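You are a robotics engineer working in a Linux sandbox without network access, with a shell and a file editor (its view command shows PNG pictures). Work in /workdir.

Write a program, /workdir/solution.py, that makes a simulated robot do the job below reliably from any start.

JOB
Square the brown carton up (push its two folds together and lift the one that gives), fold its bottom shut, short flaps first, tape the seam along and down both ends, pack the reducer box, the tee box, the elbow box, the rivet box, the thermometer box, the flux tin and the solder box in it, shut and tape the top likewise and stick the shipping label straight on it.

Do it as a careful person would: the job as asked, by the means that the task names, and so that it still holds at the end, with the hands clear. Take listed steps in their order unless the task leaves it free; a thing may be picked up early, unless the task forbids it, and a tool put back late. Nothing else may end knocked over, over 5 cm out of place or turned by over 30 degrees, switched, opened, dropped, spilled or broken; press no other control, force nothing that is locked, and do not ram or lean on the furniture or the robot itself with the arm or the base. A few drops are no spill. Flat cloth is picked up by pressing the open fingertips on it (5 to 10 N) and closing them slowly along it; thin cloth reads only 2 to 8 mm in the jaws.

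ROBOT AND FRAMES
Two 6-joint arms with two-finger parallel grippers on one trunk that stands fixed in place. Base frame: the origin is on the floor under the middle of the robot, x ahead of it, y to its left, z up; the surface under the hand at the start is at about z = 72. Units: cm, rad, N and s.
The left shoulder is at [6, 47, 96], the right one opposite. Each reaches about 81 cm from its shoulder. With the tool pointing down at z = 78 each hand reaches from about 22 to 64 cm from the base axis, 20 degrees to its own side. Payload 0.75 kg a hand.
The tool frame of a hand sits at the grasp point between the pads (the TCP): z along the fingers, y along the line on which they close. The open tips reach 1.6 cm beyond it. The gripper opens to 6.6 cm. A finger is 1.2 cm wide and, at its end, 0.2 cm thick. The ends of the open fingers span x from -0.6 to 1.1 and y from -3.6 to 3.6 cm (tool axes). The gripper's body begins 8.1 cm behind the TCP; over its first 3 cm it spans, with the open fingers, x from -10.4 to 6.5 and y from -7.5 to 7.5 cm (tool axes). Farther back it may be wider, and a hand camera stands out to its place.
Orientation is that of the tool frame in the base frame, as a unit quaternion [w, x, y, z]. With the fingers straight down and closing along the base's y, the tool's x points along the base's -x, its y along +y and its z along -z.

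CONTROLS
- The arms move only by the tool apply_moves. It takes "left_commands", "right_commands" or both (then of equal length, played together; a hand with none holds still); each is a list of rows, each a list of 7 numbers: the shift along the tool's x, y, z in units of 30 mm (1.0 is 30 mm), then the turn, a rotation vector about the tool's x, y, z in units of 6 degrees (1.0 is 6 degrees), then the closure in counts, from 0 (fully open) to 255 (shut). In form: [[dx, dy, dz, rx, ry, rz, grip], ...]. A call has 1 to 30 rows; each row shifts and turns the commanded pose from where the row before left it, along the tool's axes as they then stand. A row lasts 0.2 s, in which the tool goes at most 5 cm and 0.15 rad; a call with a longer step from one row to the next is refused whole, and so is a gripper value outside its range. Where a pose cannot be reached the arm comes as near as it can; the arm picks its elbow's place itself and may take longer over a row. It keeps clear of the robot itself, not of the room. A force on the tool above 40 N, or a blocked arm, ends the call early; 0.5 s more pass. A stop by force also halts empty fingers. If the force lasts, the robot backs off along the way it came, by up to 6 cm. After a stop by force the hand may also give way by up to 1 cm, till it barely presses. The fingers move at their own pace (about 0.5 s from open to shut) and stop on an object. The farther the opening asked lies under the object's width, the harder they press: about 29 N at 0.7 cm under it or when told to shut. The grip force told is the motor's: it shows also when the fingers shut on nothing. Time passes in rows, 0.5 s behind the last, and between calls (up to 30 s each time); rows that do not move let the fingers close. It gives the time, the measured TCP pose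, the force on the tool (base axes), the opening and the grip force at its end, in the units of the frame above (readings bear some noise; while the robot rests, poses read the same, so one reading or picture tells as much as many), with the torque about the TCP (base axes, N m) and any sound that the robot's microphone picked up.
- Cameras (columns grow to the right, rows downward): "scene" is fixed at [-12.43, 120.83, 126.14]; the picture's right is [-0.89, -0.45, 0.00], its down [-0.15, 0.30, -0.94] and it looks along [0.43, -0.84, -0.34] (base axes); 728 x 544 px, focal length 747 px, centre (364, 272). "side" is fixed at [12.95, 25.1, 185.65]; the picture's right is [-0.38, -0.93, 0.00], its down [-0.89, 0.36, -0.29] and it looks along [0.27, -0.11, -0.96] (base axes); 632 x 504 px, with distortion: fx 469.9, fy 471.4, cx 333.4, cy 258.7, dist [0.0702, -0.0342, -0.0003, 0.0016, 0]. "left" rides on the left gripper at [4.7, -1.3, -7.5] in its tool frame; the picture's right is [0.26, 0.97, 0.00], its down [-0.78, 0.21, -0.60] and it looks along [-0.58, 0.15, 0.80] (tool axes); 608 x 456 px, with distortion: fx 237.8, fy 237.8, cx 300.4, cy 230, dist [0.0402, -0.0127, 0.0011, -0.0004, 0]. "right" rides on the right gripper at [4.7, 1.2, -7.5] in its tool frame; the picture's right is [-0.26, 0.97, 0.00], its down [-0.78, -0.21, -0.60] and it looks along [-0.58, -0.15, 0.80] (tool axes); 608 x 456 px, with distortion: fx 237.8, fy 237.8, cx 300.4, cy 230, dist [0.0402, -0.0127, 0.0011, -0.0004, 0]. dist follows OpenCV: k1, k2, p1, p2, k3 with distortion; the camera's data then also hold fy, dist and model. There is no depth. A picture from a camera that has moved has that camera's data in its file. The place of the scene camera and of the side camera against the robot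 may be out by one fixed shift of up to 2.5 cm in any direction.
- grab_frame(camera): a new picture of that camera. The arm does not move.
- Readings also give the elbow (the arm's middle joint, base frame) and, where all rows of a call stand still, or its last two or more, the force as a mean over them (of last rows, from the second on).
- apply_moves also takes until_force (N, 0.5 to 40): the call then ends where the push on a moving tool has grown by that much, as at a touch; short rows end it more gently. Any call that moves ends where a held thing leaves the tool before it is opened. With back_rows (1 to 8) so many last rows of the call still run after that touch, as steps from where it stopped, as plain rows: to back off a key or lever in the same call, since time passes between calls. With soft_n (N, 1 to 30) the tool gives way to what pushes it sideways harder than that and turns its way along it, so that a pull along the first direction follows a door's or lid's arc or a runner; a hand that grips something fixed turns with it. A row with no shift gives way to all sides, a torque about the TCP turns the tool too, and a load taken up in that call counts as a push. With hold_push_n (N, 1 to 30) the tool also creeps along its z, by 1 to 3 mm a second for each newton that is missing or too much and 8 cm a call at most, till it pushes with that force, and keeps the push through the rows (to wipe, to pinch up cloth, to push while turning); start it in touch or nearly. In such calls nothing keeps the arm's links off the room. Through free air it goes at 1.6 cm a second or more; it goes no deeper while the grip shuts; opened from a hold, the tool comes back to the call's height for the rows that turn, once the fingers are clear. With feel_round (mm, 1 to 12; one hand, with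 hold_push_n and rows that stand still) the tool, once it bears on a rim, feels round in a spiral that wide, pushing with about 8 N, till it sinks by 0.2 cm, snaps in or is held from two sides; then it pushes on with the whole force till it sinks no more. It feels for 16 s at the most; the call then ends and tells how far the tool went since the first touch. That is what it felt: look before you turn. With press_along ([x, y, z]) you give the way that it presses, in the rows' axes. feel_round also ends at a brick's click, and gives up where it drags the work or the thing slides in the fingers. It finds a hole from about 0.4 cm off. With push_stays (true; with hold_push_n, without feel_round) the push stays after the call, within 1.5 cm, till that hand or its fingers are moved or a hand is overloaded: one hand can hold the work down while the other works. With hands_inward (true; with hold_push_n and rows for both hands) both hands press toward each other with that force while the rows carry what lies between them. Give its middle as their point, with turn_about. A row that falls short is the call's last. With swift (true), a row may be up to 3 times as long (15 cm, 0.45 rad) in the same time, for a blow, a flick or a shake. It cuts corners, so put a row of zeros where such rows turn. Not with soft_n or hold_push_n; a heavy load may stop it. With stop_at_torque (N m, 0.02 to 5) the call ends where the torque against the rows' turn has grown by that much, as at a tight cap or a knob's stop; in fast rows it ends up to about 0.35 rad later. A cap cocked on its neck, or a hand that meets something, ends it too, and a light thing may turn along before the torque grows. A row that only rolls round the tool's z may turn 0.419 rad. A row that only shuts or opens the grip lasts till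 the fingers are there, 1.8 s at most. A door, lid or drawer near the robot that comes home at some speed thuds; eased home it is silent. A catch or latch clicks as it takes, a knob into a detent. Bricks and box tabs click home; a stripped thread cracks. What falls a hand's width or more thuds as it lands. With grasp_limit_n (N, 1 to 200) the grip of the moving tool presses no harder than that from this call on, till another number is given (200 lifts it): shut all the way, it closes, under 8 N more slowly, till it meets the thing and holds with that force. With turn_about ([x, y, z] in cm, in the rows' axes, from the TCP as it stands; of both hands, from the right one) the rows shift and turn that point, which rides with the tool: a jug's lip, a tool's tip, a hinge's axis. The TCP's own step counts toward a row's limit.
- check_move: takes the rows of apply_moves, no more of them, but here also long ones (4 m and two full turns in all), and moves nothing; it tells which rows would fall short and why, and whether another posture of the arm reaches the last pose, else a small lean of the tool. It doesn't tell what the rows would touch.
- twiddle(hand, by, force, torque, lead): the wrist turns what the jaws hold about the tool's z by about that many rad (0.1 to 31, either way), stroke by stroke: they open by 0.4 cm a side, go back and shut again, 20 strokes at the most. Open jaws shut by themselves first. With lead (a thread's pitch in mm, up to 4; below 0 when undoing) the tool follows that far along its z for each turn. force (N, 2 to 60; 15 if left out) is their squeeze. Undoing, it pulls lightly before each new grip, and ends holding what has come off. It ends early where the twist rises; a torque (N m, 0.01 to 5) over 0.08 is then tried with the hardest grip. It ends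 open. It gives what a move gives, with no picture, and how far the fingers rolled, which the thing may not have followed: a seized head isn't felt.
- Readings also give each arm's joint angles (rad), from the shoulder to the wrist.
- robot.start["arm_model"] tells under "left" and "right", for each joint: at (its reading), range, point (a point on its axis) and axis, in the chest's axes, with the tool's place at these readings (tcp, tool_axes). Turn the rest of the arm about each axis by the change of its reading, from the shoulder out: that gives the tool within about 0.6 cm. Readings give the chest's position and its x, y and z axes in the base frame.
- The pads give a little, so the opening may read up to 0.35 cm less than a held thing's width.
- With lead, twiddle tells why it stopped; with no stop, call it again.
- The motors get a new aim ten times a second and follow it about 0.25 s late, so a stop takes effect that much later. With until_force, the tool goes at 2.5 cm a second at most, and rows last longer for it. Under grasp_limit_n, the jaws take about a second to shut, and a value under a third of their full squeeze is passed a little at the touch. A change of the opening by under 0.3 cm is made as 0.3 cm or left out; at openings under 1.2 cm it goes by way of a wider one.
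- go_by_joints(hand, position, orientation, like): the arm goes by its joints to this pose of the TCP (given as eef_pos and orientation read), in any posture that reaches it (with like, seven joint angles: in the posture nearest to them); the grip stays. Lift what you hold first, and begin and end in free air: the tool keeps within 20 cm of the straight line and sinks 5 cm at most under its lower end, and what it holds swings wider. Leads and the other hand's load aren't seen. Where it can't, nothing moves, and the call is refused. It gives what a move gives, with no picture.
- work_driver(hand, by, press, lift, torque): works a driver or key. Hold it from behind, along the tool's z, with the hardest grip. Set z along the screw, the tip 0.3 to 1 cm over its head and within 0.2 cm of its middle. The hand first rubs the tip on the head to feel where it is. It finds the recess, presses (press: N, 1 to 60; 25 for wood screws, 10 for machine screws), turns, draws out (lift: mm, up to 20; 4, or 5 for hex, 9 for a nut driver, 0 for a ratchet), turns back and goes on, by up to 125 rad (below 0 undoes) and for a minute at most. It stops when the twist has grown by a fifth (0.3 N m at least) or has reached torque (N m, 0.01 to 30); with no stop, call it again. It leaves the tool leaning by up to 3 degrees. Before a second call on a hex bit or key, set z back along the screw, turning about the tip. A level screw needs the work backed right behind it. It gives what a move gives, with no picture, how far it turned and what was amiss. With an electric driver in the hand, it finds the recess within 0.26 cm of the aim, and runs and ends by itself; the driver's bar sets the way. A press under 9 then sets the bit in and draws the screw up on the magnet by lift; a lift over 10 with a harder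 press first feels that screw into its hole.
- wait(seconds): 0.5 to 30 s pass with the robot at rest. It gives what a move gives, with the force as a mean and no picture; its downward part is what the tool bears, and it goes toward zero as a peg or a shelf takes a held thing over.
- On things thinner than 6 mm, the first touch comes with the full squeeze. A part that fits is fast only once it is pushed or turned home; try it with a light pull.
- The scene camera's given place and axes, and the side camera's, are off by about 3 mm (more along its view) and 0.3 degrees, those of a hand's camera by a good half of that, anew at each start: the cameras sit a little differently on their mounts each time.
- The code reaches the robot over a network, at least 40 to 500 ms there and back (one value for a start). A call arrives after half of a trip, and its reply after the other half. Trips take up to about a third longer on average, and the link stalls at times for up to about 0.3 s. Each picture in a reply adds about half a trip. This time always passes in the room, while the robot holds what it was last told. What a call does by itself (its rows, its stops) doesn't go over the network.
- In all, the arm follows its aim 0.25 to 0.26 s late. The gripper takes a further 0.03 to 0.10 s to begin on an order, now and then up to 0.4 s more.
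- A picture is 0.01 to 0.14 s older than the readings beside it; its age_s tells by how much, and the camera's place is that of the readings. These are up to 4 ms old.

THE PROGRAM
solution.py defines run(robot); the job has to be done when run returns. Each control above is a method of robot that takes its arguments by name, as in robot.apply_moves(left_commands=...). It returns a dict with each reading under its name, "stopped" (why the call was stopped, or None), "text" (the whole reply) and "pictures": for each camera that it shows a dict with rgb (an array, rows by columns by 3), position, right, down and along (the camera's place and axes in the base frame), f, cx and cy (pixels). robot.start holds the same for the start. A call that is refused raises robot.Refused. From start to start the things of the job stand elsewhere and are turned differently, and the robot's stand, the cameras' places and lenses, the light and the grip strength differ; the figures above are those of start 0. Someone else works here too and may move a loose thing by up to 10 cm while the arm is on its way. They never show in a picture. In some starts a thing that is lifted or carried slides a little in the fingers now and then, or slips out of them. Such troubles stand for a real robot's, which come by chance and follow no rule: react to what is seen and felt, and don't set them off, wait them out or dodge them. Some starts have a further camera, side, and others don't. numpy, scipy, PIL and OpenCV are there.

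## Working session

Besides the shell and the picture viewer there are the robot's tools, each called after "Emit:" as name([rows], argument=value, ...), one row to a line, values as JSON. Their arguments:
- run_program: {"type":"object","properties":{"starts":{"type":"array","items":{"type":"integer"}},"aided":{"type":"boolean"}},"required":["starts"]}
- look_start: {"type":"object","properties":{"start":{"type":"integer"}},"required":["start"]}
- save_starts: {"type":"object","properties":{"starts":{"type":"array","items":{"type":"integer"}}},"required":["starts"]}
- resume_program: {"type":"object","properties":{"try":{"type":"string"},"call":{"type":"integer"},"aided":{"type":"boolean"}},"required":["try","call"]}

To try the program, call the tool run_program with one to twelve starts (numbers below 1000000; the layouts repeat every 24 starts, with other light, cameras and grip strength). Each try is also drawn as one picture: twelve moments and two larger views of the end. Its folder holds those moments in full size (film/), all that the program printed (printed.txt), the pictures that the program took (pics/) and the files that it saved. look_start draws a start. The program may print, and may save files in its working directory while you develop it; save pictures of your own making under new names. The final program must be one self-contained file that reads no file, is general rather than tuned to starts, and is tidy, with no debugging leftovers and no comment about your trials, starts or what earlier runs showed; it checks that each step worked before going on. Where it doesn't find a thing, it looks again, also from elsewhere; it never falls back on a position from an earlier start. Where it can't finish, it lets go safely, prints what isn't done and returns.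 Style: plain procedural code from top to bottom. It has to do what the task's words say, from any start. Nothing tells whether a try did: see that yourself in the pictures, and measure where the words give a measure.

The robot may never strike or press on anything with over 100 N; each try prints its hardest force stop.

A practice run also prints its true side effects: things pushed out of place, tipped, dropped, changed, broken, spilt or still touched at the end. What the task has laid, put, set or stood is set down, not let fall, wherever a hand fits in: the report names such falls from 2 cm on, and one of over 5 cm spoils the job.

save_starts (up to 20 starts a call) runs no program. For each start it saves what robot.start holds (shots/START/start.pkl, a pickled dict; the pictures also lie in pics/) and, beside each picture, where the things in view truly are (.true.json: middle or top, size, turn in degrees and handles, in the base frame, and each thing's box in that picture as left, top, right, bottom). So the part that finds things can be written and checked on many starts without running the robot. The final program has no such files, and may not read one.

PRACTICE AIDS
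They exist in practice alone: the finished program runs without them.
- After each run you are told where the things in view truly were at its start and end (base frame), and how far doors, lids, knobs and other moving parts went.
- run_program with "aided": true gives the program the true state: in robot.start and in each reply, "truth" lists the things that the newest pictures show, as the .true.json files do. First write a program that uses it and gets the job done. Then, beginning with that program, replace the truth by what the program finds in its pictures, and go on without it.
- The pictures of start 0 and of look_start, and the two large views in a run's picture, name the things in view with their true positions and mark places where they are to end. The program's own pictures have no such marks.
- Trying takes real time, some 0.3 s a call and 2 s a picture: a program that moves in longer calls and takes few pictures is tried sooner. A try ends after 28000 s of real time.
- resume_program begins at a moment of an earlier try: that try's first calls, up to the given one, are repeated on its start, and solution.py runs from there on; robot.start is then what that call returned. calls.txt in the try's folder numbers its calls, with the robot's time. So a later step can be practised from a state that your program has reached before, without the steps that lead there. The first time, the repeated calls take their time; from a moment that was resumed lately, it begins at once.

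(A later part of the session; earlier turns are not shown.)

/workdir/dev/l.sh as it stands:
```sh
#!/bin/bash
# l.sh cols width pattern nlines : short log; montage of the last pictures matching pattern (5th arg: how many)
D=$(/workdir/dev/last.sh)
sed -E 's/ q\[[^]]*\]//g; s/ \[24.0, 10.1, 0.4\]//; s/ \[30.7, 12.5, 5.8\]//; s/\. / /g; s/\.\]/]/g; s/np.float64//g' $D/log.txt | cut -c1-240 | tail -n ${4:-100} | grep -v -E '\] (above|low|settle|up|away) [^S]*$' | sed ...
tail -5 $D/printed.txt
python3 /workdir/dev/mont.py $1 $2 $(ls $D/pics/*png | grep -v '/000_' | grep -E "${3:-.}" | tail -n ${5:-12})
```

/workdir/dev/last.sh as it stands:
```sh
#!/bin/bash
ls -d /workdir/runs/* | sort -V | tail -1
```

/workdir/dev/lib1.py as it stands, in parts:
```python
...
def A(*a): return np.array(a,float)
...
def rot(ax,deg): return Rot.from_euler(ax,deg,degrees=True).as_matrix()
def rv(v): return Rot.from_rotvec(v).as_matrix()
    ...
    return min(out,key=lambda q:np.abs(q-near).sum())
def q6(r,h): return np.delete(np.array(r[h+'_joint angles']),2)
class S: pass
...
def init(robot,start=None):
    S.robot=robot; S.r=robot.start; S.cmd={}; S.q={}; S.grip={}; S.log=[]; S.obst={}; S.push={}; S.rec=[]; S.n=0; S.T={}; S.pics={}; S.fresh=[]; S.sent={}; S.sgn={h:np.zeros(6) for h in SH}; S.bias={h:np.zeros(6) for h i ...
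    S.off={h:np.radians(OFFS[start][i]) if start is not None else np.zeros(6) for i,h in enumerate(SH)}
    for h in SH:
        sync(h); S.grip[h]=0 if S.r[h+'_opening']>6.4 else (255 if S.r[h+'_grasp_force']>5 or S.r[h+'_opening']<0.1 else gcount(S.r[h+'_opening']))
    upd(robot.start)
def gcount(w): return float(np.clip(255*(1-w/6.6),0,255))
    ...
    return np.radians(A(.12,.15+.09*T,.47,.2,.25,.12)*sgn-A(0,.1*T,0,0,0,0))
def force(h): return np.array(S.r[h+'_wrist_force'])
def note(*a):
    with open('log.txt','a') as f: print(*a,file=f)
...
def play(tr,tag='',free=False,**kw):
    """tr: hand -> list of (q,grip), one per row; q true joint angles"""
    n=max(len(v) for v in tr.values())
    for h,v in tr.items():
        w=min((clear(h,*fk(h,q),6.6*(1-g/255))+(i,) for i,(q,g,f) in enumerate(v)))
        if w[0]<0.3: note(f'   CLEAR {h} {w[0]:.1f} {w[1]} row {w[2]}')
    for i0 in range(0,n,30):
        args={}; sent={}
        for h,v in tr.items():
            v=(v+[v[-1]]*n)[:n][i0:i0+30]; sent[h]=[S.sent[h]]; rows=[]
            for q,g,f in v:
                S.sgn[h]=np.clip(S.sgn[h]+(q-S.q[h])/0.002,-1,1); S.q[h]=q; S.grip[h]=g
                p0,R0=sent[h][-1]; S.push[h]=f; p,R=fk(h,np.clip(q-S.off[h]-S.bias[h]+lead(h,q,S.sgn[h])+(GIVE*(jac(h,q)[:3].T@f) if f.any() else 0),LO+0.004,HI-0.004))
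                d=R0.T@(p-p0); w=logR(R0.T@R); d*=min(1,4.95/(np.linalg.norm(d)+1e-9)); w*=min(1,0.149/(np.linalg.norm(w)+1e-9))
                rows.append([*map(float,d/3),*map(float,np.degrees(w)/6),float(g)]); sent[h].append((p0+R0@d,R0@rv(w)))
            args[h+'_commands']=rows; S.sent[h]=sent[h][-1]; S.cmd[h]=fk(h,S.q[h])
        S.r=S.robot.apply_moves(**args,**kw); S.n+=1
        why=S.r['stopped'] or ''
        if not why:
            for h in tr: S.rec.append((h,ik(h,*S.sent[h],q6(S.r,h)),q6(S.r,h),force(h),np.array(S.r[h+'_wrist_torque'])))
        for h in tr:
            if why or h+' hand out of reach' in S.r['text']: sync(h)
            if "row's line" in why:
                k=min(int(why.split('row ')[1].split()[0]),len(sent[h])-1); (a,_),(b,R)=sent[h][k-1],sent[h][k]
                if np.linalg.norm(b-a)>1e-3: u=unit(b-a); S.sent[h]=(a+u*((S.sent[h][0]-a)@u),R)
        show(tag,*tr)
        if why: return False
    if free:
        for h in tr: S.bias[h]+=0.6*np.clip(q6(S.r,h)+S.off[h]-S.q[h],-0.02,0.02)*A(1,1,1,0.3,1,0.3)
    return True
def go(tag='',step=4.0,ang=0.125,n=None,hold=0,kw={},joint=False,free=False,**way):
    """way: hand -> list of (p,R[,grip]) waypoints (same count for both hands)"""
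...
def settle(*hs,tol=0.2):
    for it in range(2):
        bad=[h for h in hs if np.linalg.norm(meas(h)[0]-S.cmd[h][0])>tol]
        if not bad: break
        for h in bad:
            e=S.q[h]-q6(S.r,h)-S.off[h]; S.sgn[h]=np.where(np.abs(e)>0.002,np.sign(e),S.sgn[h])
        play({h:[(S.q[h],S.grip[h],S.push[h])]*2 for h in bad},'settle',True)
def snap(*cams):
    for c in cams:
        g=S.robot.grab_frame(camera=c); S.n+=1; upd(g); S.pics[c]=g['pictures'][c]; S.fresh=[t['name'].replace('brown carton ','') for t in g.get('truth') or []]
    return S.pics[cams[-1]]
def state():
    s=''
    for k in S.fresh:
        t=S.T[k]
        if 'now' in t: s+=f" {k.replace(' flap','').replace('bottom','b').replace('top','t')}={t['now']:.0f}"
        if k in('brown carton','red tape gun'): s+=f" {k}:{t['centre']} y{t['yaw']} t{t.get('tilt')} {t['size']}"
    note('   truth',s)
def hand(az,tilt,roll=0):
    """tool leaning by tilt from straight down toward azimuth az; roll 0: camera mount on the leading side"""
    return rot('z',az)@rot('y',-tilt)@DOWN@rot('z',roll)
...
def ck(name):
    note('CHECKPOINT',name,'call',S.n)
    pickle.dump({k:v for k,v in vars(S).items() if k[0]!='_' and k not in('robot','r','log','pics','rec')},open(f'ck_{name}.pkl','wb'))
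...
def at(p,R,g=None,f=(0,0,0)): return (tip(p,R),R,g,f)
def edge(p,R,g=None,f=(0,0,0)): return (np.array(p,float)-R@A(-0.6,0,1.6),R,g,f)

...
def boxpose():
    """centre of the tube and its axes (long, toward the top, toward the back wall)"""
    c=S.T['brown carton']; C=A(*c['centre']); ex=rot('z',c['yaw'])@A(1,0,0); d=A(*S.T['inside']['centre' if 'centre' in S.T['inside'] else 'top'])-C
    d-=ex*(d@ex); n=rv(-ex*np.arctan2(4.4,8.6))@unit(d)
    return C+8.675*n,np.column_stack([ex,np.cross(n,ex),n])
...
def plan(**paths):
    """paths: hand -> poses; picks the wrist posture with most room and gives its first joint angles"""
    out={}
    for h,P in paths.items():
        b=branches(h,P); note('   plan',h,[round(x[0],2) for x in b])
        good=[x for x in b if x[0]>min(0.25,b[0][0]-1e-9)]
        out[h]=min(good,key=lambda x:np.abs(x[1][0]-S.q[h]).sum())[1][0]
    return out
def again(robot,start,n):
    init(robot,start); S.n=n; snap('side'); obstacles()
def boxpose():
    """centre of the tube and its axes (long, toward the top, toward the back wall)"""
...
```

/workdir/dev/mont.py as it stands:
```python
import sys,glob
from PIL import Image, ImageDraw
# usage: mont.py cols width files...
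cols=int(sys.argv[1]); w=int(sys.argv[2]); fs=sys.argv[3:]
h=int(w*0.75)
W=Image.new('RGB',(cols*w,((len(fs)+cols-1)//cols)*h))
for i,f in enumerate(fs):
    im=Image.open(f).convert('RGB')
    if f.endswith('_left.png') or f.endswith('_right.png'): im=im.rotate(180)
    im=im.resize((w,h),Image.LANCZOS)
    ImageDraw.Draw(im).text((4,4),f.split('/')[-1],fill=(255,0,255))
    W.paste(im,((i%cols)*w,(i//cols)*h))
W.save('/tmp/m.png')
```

```bash
cd /workdir; dev/l.sh 3 450 'side|scene' 100 3
```

```text
[39.32 -3.97 85.6 ] [ 0.03  0    1   -1    0    0.03  0   -1    0  ]
   plan left [(0.58), (-0.1)]
   plan right [(0.76), (-0.09)]
[92 168] anchor l p[39.4 4.3 93.2] d[0.3 -0 1.5] a2 F[-4 5 5]
   truth  C:[30.6, -3.8, 85.6] y-89.0 t90 left b=77 left wall=87 front b=-2 back b=-1
[94 173] fold r p[39.8 -10.8 93.7] d[0.2 0.1 1.3] a2 F[-3 -2 3]
   truth  C:[30.6, -3.7, 85.6] y-89.0 t90 left b=80 right b=74 left wall=88 right wall=88 back b=-1 front b=-2
[96 176] fold l p[39.1 4.2 91.6] d[0.1 -0.5 1.6] a2 F[-3 2 5] r p[39.2 -11.8 90.7] d[-0.4 0.4 1 ] a1 F[-0 4 5]
   truth  C:[30.4, -3.8, 85.6] y-89.0 t90 right b=107 left b=99 right wall=88 left wall=88 front b=-2 back b=-1
[98 178] fold l p[38.9 4.9 90.3] d[-0.1 -0.8 1.6] a3 F[1 -5 5] r p[39.2 -12.9 89.8] d[-0.5 0.8 0.9] a2 F[-0 4 4]
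   truth  C:[30.2, -3.8, 85.6] y-89.0 t90 left b=122 right b=127 right wall=87 left wall=87 front b=-1
[100 182] back l p[39 7.6 104 ] d[0.1 0.3 0.5] a1 F[-0 -1 -3] r p[39.5 -15.4 103.8] d[-0.3 -0.1 0.3] a1 F[1 1 -3]
   truth  C:[30.6, -3.8, 85.6] y-89.0 t90 right b=68 left b=79 left wall=88 right wall=88 front b=-1 back b=-1
CHECKPOINT short call 103
```

View /tmp/m.png

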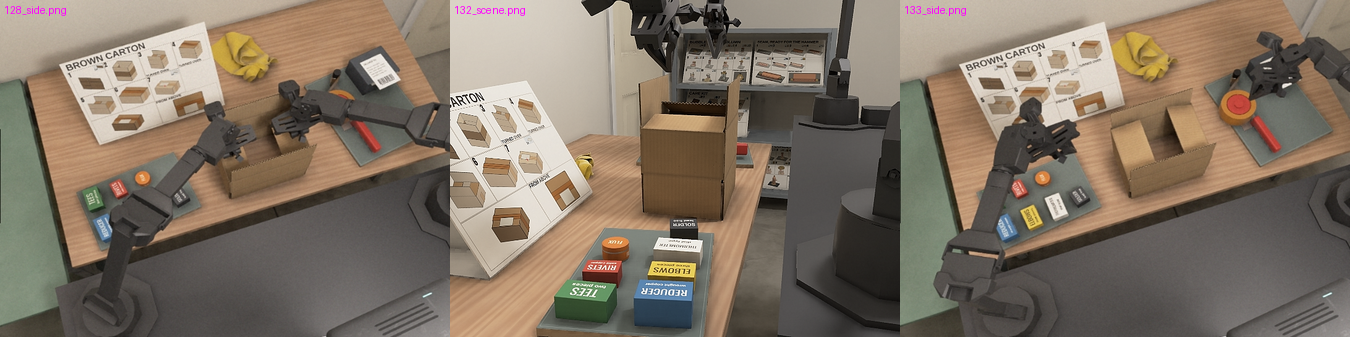

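```bash
cd /workdir
cat > dev/e12.py <<'EOF'
def run(robot):
    again(robot,8,103)
    O,B=boxpose(); note(O,B.ravel()); yaw=S.T['brown carton']['yaw']
    def pinch(O,a,up=0,g=None):
        X=rot('z',a)@A(1,0,0); Y=np.cross(Z,X); R=hand(a+180,20)
        return (O+6*X+8.75*Y+(12+up)*Z-up*0.36*-X,R,g)
    O2=A(40,-6.5,85.6); az=198
    path=[pinch(O+(O2-O)*s+0.2*Z,yaw+(az-360-yaw)*s) for s in np.linspace(0,1,6)]
    q=plan(right=[pinch(O,yaw,5)]+path)
    go('above',joint=q,free=True,right=pinch(O,yaw,5,gcount(4)))
    go('low',step=2,right=pinch(O,yaw)); go('shut',hold=2,right=(None,None,255))
    go('yaw',step=2,right=path); go('open',hold=1,right=(None,None,gcount(4)))
    go('up',right=pinch(O2,az,6)); snap('side'); state()
    ck('yawed')
    O,B=boxpose(); az=S.T['brown carton']['yaw']; X=B[:,0]; Y=np.cross(Z,X)
    def lng(s,a,r,f=0):
        t=np.radians(a); H=O+s*8.5*Y+5.05*Z; N=s*Y*np.cos(t)+Z*np.sin(t)
        return edge(H+r*(Z*np.cos(t)-s*Y*np.sin(t))+0.35*N,hand(az-90*s-(0 if s>0 else -20),np.interp(a,[0,90],[55,40])),255,-f*N)
    def up(w,d): return (w[0]+d,)+w[1:]
    arc=[(-12,7),(0,7),(15,7,2),(30,7,3),(45,6.5,3),(60,6,3),(75,5.5,3),(90,5.5,4)]
    q=plan(left=[up(lng(-1,*arc[0]),5*Z)]+[lng(-1,*a) for a in arc],right=[up(lng(1,*arc[0]),5*Z)]+[lng(1,*a) for a in arc])
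    go('above',joint=q,free=True,left=up(lng(-1,*arc[0]),5*Z),right=up(lng(1,*arc[0]),5*Z))
    go('low',free=True,left=lng(-1,*arc[0]),right=lng(1,*arc[0]))
    ck('beside')
    for i,j in ((1,3),(3,4),(4,6),(6,8)):
        go('fold',step=0.8,left=[lng(-1,*a) for a in arc[i:j]],right=[lng(1,*a) for a in arc[i:j]]); snap('side'); state()
    snap('scene')
    ck('long')
EOF
cat dev/lib1.py dev/e12.py > solution.py
```

```text
(no output)
```

Emit:
resume_program(try="027_start8", call=103, aided=true)

```text
start 8: the program ran to its end; ended at 216 s after 19 calls; force stops 0; side effects: carton back bottom is still touched; carton front bottom is still touched; picture: runs/028_start8/film.png
truly, at the start (base frame, cm): brown carton middle [45.4, 2.7, 72.2], turned -90.0 degrees; reducer box middle [32.1, 45.3, 75.2], turned 9.0 degrees; brown carton inside top [41.0, 2.7, 80.8], turned -90.0 degrees; tee box middle [42.4, 46.7, 74.8], turned 4.0 degrees; elbow box middle [33.1, 37.6, 74.6], turned 8.0 degrees; rivet box middle [43.5, 39.0, 74.5], turned 11.0 degrees; thermometer box middle [34.2, 29.9, 74.7], turned 5.0 degrees; flux tin middle [44.5, 31.2, 74.6], turned 7.0 degrees; solder box middle [35.2, 22.1, 75.0], turned 10.0 degrees; shipping label middle [54.9, -49.4, 80.7], turned -80.0 degrees; brown carton front bottom flap middle [36.1, 2.7, 72.2], turned to 0.0 degrees (shut 90.0, open 0.0); brown carton left bottom flap middle [36.4, 6.2, 72.9], turned to 0.0 degrees (shut 90.0, open 0.0); brown carton back bottom flap middle [36.1, -14.3, 73.2], turned to 0.0 degrees (shut 90.0, open 0.0); brown carton left wall middle [45.4, 6.2, 72.9], turned to 2.0 degrees (shut 90.0, open 0.0); order board middle [38.8, 34.4, 72.6], turned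 7.0 degrees; brown carton back wall middle [45.5, -14.3, 73.2], turned to 178.0 degrees (shut 90.0, open 0.0)
truly, at the end (base frame, cm): brown carton middle [41.3, -1.4, 85.6], turned -159.0 degrees; reducer box middle [32.1, 45.3, 75.2], turned 9.0 degrees; brown carton inside top [44.4, -9.4, 90.1], turned -159.0 degrees; tee box middle [42.4, 46.7, 74.8], turned 4.0 degrees; elbow box middle [33.1, 37.6, 74.6], turned 8.0 degrees; rivet box middle [43.5, 39.0, 74.5], turned 11.0 degrees; thermometer box middle [34.2, 29.9, 74.7], turned 5.0 degrees; flux tin middle [44.5, 31.2, 74.6], turned 7.0 degrees; solder box middle [35.1, 22.6, 75.0], turned 16.0 degrees; shipping label middle [54.9, -49.4, 80.7], turned -80.0 degrees; brown carton back bottom flap middle [47.1, -17.5, 95.0], turned to 2.3 degrees (shut 90.0, open 0.0); brown carton front bottom flap middle [41.4, -1.5, 95.0], turned to 2.2 degrees (shut 90.0, open 0.0); brown carton back wall middle [47.2, -17.7, 85.6], turned to 91.6 degrees (shut 90.0, open 0.0); brown carton right bottom flap middle [36.6, -12.6, 91.9], turned to 67.9 degrees (shut 90.0, open 0.0); brown carton left bottom flap middle [51.9, -6.5, 92.1], turned to 65.8 degrees (shut 90.0, open 0.0); brown carton right wall middle [32.9, -13.9, 85.6], turned to 88.4 degrees (shut 90.0, open 0.0)
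truly, parts that move: brown carton front bottom flap turns from 90 (shut) to 0 (open) degrees: 0 at the start, -2 to 5.9 on the way, 2.2 at the end; brown carton left bottom flap turns from 90 (shut) to 0 (open) degrees: 0 at the start, 0 to 121.6 on the way, 65.8 at the end; brown carton back bottom flap turns from 90 (shut) to 0 (open) degrees: 0 at the start, -1.3 to 5.9 on the way, 2.3 at the end; brown carton left wall turns from 90 (shut) to 0 (open) degrees: 2 at the start, 2 to 87.7 on the way, 87.5 at the end; brown carton back wall turns from 90 (shut) to 0 (open) degrees: 178 at the start, 90.1 to 178 on the way, 91.6 at the end; brown carton right wall turns from 90 (shut) to 0 (open) degrees: 86.9 at the start, 86.9 to 89.9 on the way, 88.4 at the end; brown carton right bottom flap turns from 90 (shut) to 0 (open) degrees: -0 at the start, -0 to 127.3 on the way, 67.9 at the end; brown carton left top flap turns from 90 (shut) to 0 (open) degrees: 0 at the start, 0 to 0 on the way, 0 at the end
```

```bash
cd /workdir; dev/l.sh 3 450 'side|scene' 100 6
```

```text
[39.21 -3.87 85.6 ] [ 0.02  0    1   -1    0    0.02  0   -1    0  ]
   plan right [(0.6), (-0.73)]
[107 192] shut r p[48.2 -10.1 97.7] d[0.2 -0.3 0.1] a1 F[1 -0 4] o0.3
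[108 196] yaw r p[36.7 -16.8 97.6] d[-0.3 -0.1 -0.2] a1 F[4 4 -1] o0.3
[109 197] open r p[36.8 -16.9 97.6] d[-0.2 -0.2 -0.2] a1 F[2 4 -1] o4.0
   truth  C:[37.8, 1.7, 85.6] y-162.0 t90 right b=68 right wall=87 front b=-1 left b=66
CHECKPOINT yawed call 111
   plan left [(0.13), (0.11)]
   plan right [(0.74), (0.44)]
CHECKPOINT beside call 113
[114 207] fold l p[37.6 1.8 98.2] d[0.6 0.4 0.2] a1 F[-6 12 3] r p[43.7 -16 97.9] d[0.9 -1.1 -0.1] a2 F[2 -8 -2]
   truth  C:[39.2, 1.5, 85.6] y-163.0 t90 back b=6 front b=6 right b=68 left b=66 right wall=90
[116 209] fold l p[38.7 0.7 98.3] d[1.2 1 0.9] a2 F[-13 25 9] r p[45.2 -16.8 97.9] d[2.9 -3.6 0.5] a5 F[1 -22 13]
   truth  C:[40.1, 0.5, 85.6] y-161.0 t90 back b=6 front b=6 right b=68 left b=66 right wall=90
[118 211] fold l p[39.4 -0.1 98.1] d[0 0 0] a0 F[2 -4 2] r p[46.3 -17.7 97.6] d[0 0 0] a0 F[-2 -2 -1] STOP row 4 (right hand): the arm was blocked (hand on something outside);
   truth  C:[40.9, -0.4, 85.6] y-160.0 t90 back b=5 front b=5 right b=68 left b=66 right wall=90
[120 215] fold l p[40.2 -0.6 95.7] d[0 0 0] a0 F[3 -4 1] r p[47.6 -18.7 94.6] d[0 0 0] a0 F[1 -1 -1] STOP row 10 (right hand): the arm was blocked (hand on something outside);
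   truth  C:[41.3, -1.4, 85.6] y-159.0 t90 back b=2 front b=2 right b=68 left b=66 right wall=88
CHECKPOINT long call 122
```

View /tmp/m.png

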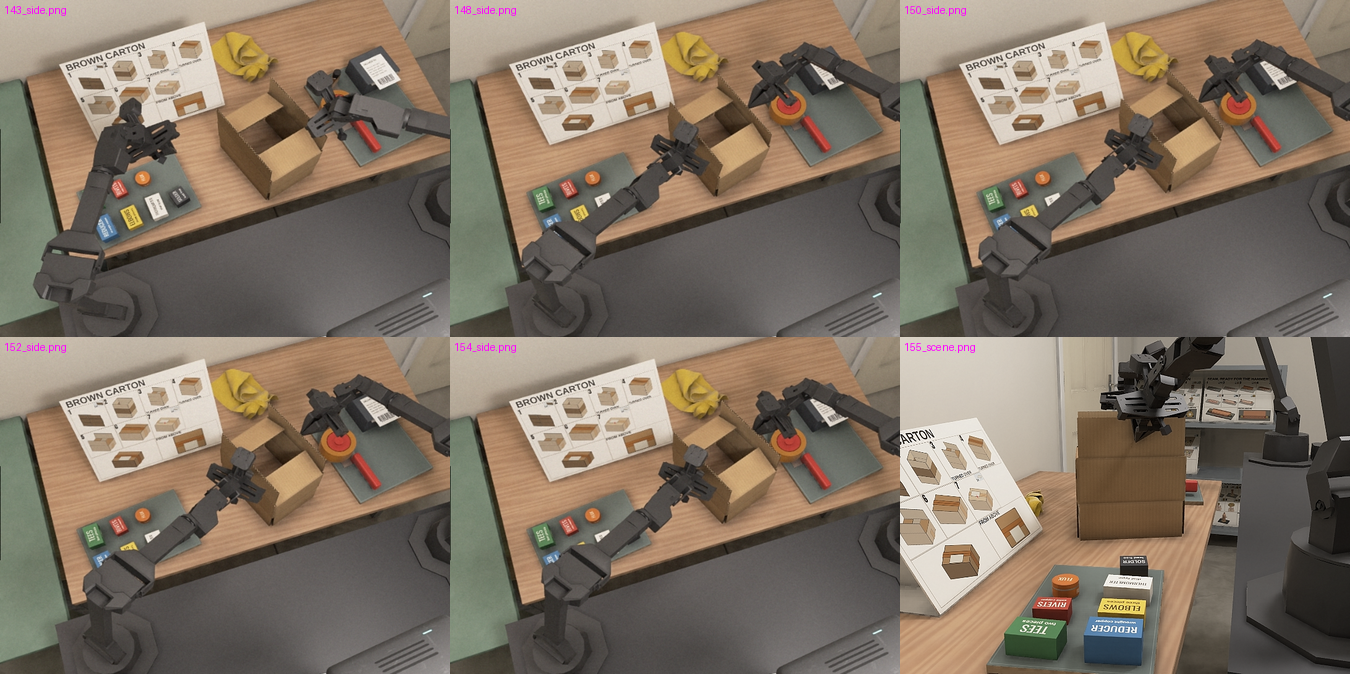

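```bash
cd /workdir
cat > dev/e13.py <<'EOF'
def run(robot):
    again(robot,8,103)
    O,B=boxpose(); ex=B[:,0]; yaw=S.T['brown carton']['yaw']; m=-np.cross(Z,ex); top=O[2]+5.05
    P0=O-8.5*m; P0[2]=top
    def strad(y,z,th,w,f=0,e=-7):
        R=rv(ex*np.radians(th)*np.sign(np.cross(ex,Z)@m))@hand(yaw,10); inn=R[:,1]*np.sign(R[:,1]@m)
        return (P0+e*ex+y*m+z*Z-inn*w/2-1.6*R[:,2],R,gcount(w),-f*Z)
    RR=hand(yaw+180,25)@rot('z',90)
    def press(z,f=0): return at(P0+7*ex+9.7*m+z*Z,RR,255,-f*Z)
    q=plan(left=[strad(4.5,10,0,6.6),strad(5.3,0,5,6.6),strad(7,0,35,4.6)],right=[press(10),press(0)])
    go('above',joint=q,free=True,left=strad(4.5,10,0,6.6),right=press(10))
    go('low',free=True,step=2,left=strad(5.2,3.5,3,6.6),right=press(3.5)); settle('left','right')
    go('press',step=1,left=strad(5.3,0,5,6.6,4),right=press(0,4)); snap('side'); state()
    ck('pressed')
    for y,th,w in ((5.3,35,6.6),(6,35,5.5),(7,35,4.6),(9.5,25,4.6)):
        go('fold',step=0.5,ang=0.08,left=strad(y,0,th,w,5)); snap('side'); state()
    snap('scene')
    ck('first')
    go('off',step=1,left=strad(12,0,20,6.6,3),right=press(8)); snap('side'); state()
    go('off',step=1,left=strad(13,10,20,6.6)); snap('side','scene'); state()
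    ck('free')
EOF
cat dev/lib1.py dev/e13.py > solution.py
```

```text
(no output)
```

Emit:
resume_program(try="027_start8", call=103, aided=true)

```text
start 8: the program crashed; ended at 185 s after 1 calls; force stops 0; side effects: none; picture: runs/029_start8/film.png
truly, at the start (base frame, cm): brown carton middle [45.4, 2.7, 72.2], turned -90.0 degrees; reducer box middle [32.1, 45.3, 75.2], turned 9.0 degrees; brown carton inside top [41.0, 2.7, 80.8], turned -90.0 degrees; tee box middle [42.4, 46.7, 74.8], turned 4.0 degrees; elbow box middle [33.1, 37.6, 74.6], turned 8.0 degrees; rivet box middle [43.5, 39.0, 74.5], turned 11.0 degrees; thermometer box middle [34.2, 29.9, 74.7], turned 5.0 degrees; flux tin middle [44.5, 31.2, 74.6], turned 7.0 degrees; solder box middle [35.2, 22.1, 75.0], turned 10.0 degrees; shipping label middle [54.9, -49.4, 80.7], turned -80.0 degrees; brown carton front bottom flap middle [36.1, 2.7, 72.2], turned to 0.0 degrees (shut 90.0, open 0.0); brown carton left bottom flap middle [36.4, 6.2, 72.9], turned to 0.0 degrees (shut 90.0, open 0.0); brown carton back bottom flap middle [36.1, -14.3, 73.2], turned to 0.0 degrees (shut 90.0, open 0.0); brown carton left wall middle [45.4, 6.2, 72.9], turned to 2.0 degrees (shut 90.0, open 0.0); order board middle [38.8, 34.4, 72.6], turned 7.0 degrees; brown carton back wall middle [45.5, -14.3, 73.2], turned to 178.0 degrees (shut 90.0, open 0.0)
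truly, at the end (base frame, cm): brown carton middle [30.6, -3.8, 85.6], turned -89.0 degrees; reducer box middle [32.1, 45.3, 75.2], turned 9.0 degrees; brown carton inside top [39.3, -3.6, 90.1], turned -89.0 degrees; tee box middle [42.4, 46.7, 74.8], turned 4.0 degrees; elbow box middle [33.1, 37.6, 74.6], turned 8.0 degrees; rivet box middle [43.5, 39.0, 74.5], turned 11.0 degrees; thermometer box middle [34.2, 29.9, 74.7], turned 5.0 degrees; flux tin middle [44.5, 31.2, 74.6], turned 7.0 degrees; solder box middle [35.1, 22.6, 75.0], turned 16.0 degrees; shipping label middle [54.9, -49.4, 80.7], turned -80.0 degrees; brown carton right bottom flap middle [39.7, -12.1, 91.9], turned to 68.1 degrees (shut 90.0, open 0.0); brown carton left bottom flap middle [38.9, 4.0, 91.1], turned to 79.3 degrees (shut 90.0, open 0.0); brown carton left wall middle [39.0, 8.3, 85.6], turned to 87.5 degrees (shut 90.0, open 0.0); brown carton right wall middle [39.6, -16.1, 85.6], turned to 87.5 degrees (shut 90.0, open 0.0); brown carton front bottom flap middle [30.5, -3.8, 95.0], turned to -1.4 degrees (shut 90.0, open 0.0); brown carton back bottom flap middle [48.1, -4.1, 95.0], turned to -1.3 degrees (shut 90.0, open 0.0)
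truly, parts that move: brown carton front bottom flap turns from 90 (shut) to 0 (open) degrees: 0 at the start, -1.4 to 0 on the way, -1.4 at the end; brown carton left bottom flap turns from 90 (shut) to 0 (open) degrees: 0 at the start, 0 to 79.3 on the way, 79.3 at the end; brown carton back bottom flap turns from 90 (shut) to 0 (open) degrees: 0 at the start, -1.3 to 0 on the way, -1.3 at the end; brown carton left wall turns from 90 (shut) to 0 (open) degrees: 2 at the start, 2 to 87.5 on the way, 87.5 at the end; brown carton back wall turns from 90 (shut) to 0 (open) degrees: 178 at the start, 178 to 178 on the way, 178 at the end; brown carton right bottom flap turns from 90 (shut) to 0 (open) degrees: 68.1 at the start, 68.1 to 68.1 on the way, 68.1 at the end; brown carton right wall turns from 90 (shut) to 0 (open) degrees: 87.5 at the start, 87.5 to 87.5 on the way, 87.5 at the end
Traceback (most recent call last):
  File "solution.py", line 272, in run
    q=plan(left=[strad(4.5,10,0,6.6),strad(5.3,0,5,6.6),strad(7,0,35,4.6)],right=[press(10),press(0)])
  File "solution.py", line 251, in plan
    out[h]=min(good,key=lambda x:np.abs(x[1][0]-S.q[h]).sum())[1][0]
           ~~~^^^^^^^^^^^^^^^^^^^^^^^^^^^^^^^^^^^^^^^^^^^^^^^^
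  File "solution.py", line 251, in <lambda>
    out[h]=min(good,key=lambda x:np.abs(x[1][0]-S.q[h]).sum())[1][0]
                                        ~~~~^^^
TypeError: 'NoneType' object is not subscriptable
```

```bash
cd /workdir; dev/l.sh 3 450 'side|scene' 100 6
```

```text
   plan left [-9]
           ~~~^^^^^^^^^^^^^^^^^^^^^^^^^^^^^^^^^^^^^^^^^^^^^^^^
  File "solution.py", line 251, in <lambda>
    out[h]=min(good,key=lambda x:np.abs(x[1][0]-S.q[h]).sum())[1][0]
                                        ~~~~^^^
TypeError: 'NoneType' object is not subscriptable
```

View /tmp/m.png

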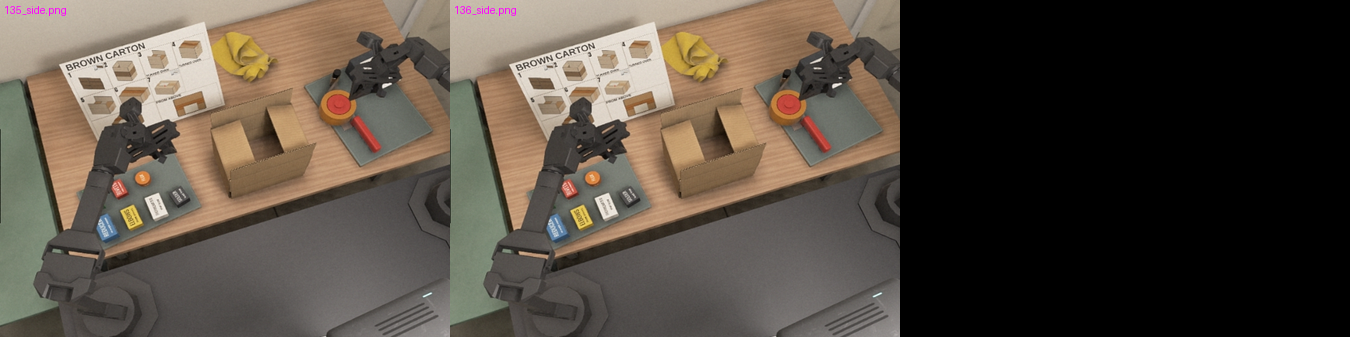

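```bash
cd /workdir; cat > dev/dry.py <<'EOF'
# dry.py run ck : runs solution.py against a perfect kinematic robot, from a checkpoint; prints warnings only
import sys,os,pickle,numpy as np
os.makedirs('/tmp/dry',exist_ok=True); os.chdir('/tmp/dry'); open('log.txt','w').close()
G={}; exec(open('/workdir/solution.py').read(),G)
K=pickle.load(open(f'/workdir/runs/{sys.argv[1]}/ck_{sys.argv[2]}.pkl','rb'))
class Fake:
    def __init__(s):
        s.q={h:K['q'][h]-K['off'][h] for h in K['q']}; s.g=dict(K['grip']); s.t=0; s.start=s.read()
    def read(s):
        r=dict(clock=s.t,stopped=None,text='',pictures={c:{} for c in('side','scene','left','right')},truth=list(K['T'].values()))
        for h,q in s.q.items():
            r[h+'_joint angles']=np.insert(q,2,0); r[h+'_opening']=6.6*(1-s.g[h]/255); r[h+'_grasp_force']=0; r[h+'_wrist_force']=[0,0,0]; r[h+'_wrist_torque']=[0,0,0]
        return r
    def apply_moves(s,**k):
        for h in s.q:
            rows=k.get(h+'_commands')
            if not rows: continue
            p,R=G['fk'](h,s.q[h]); n=len(rows)
            for w in rows:
                p=p+R@np.array(w[:3])*3; R=R@G['rv'](np.radians(6)*np.array(w[3:6])); s.q[h]=G['solve'](h,p,R,s.q[h]); s.g[h]=w[6]
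        s.t+=0.2*n+0.7; return s.read()
    def grab_frame(s,camera): return s.read()
    def wait(s,seconds): s.t+=seconds; return s.read()
f=Fake()
try: G['run'](f)
finally:
    last=None
    for l in open('log.txt'):
        if any(k in l for k in('plan','CLEAR','limit','beyond','CHECK')):
            if l[:12]!=last or 'plan' in l: print(l.strip().replace('np.float64',''))
            last=l[:12]
    print('time',round(f.t))
EOF
sed -i 's/def strad(y,z,th,w,f=0,e=-7):/def strad(y,z,th,w,f=0,e=-7):/; s/@hand(yaw,10); inn/@hand(yaw,np.interp(z,[0,10],[15,30])); inn/' dev/e13.py
cat dev/lib1.py dev/e13.py > solution.py; python3 dev/dry.py 027_start8 short
```

```text
plan left [(0.51), (-0.73)]
plan right [(0.91), (0.2)]
CHECKPOINT pressed call 110
CHECKPOINT first call 119
time 20
```

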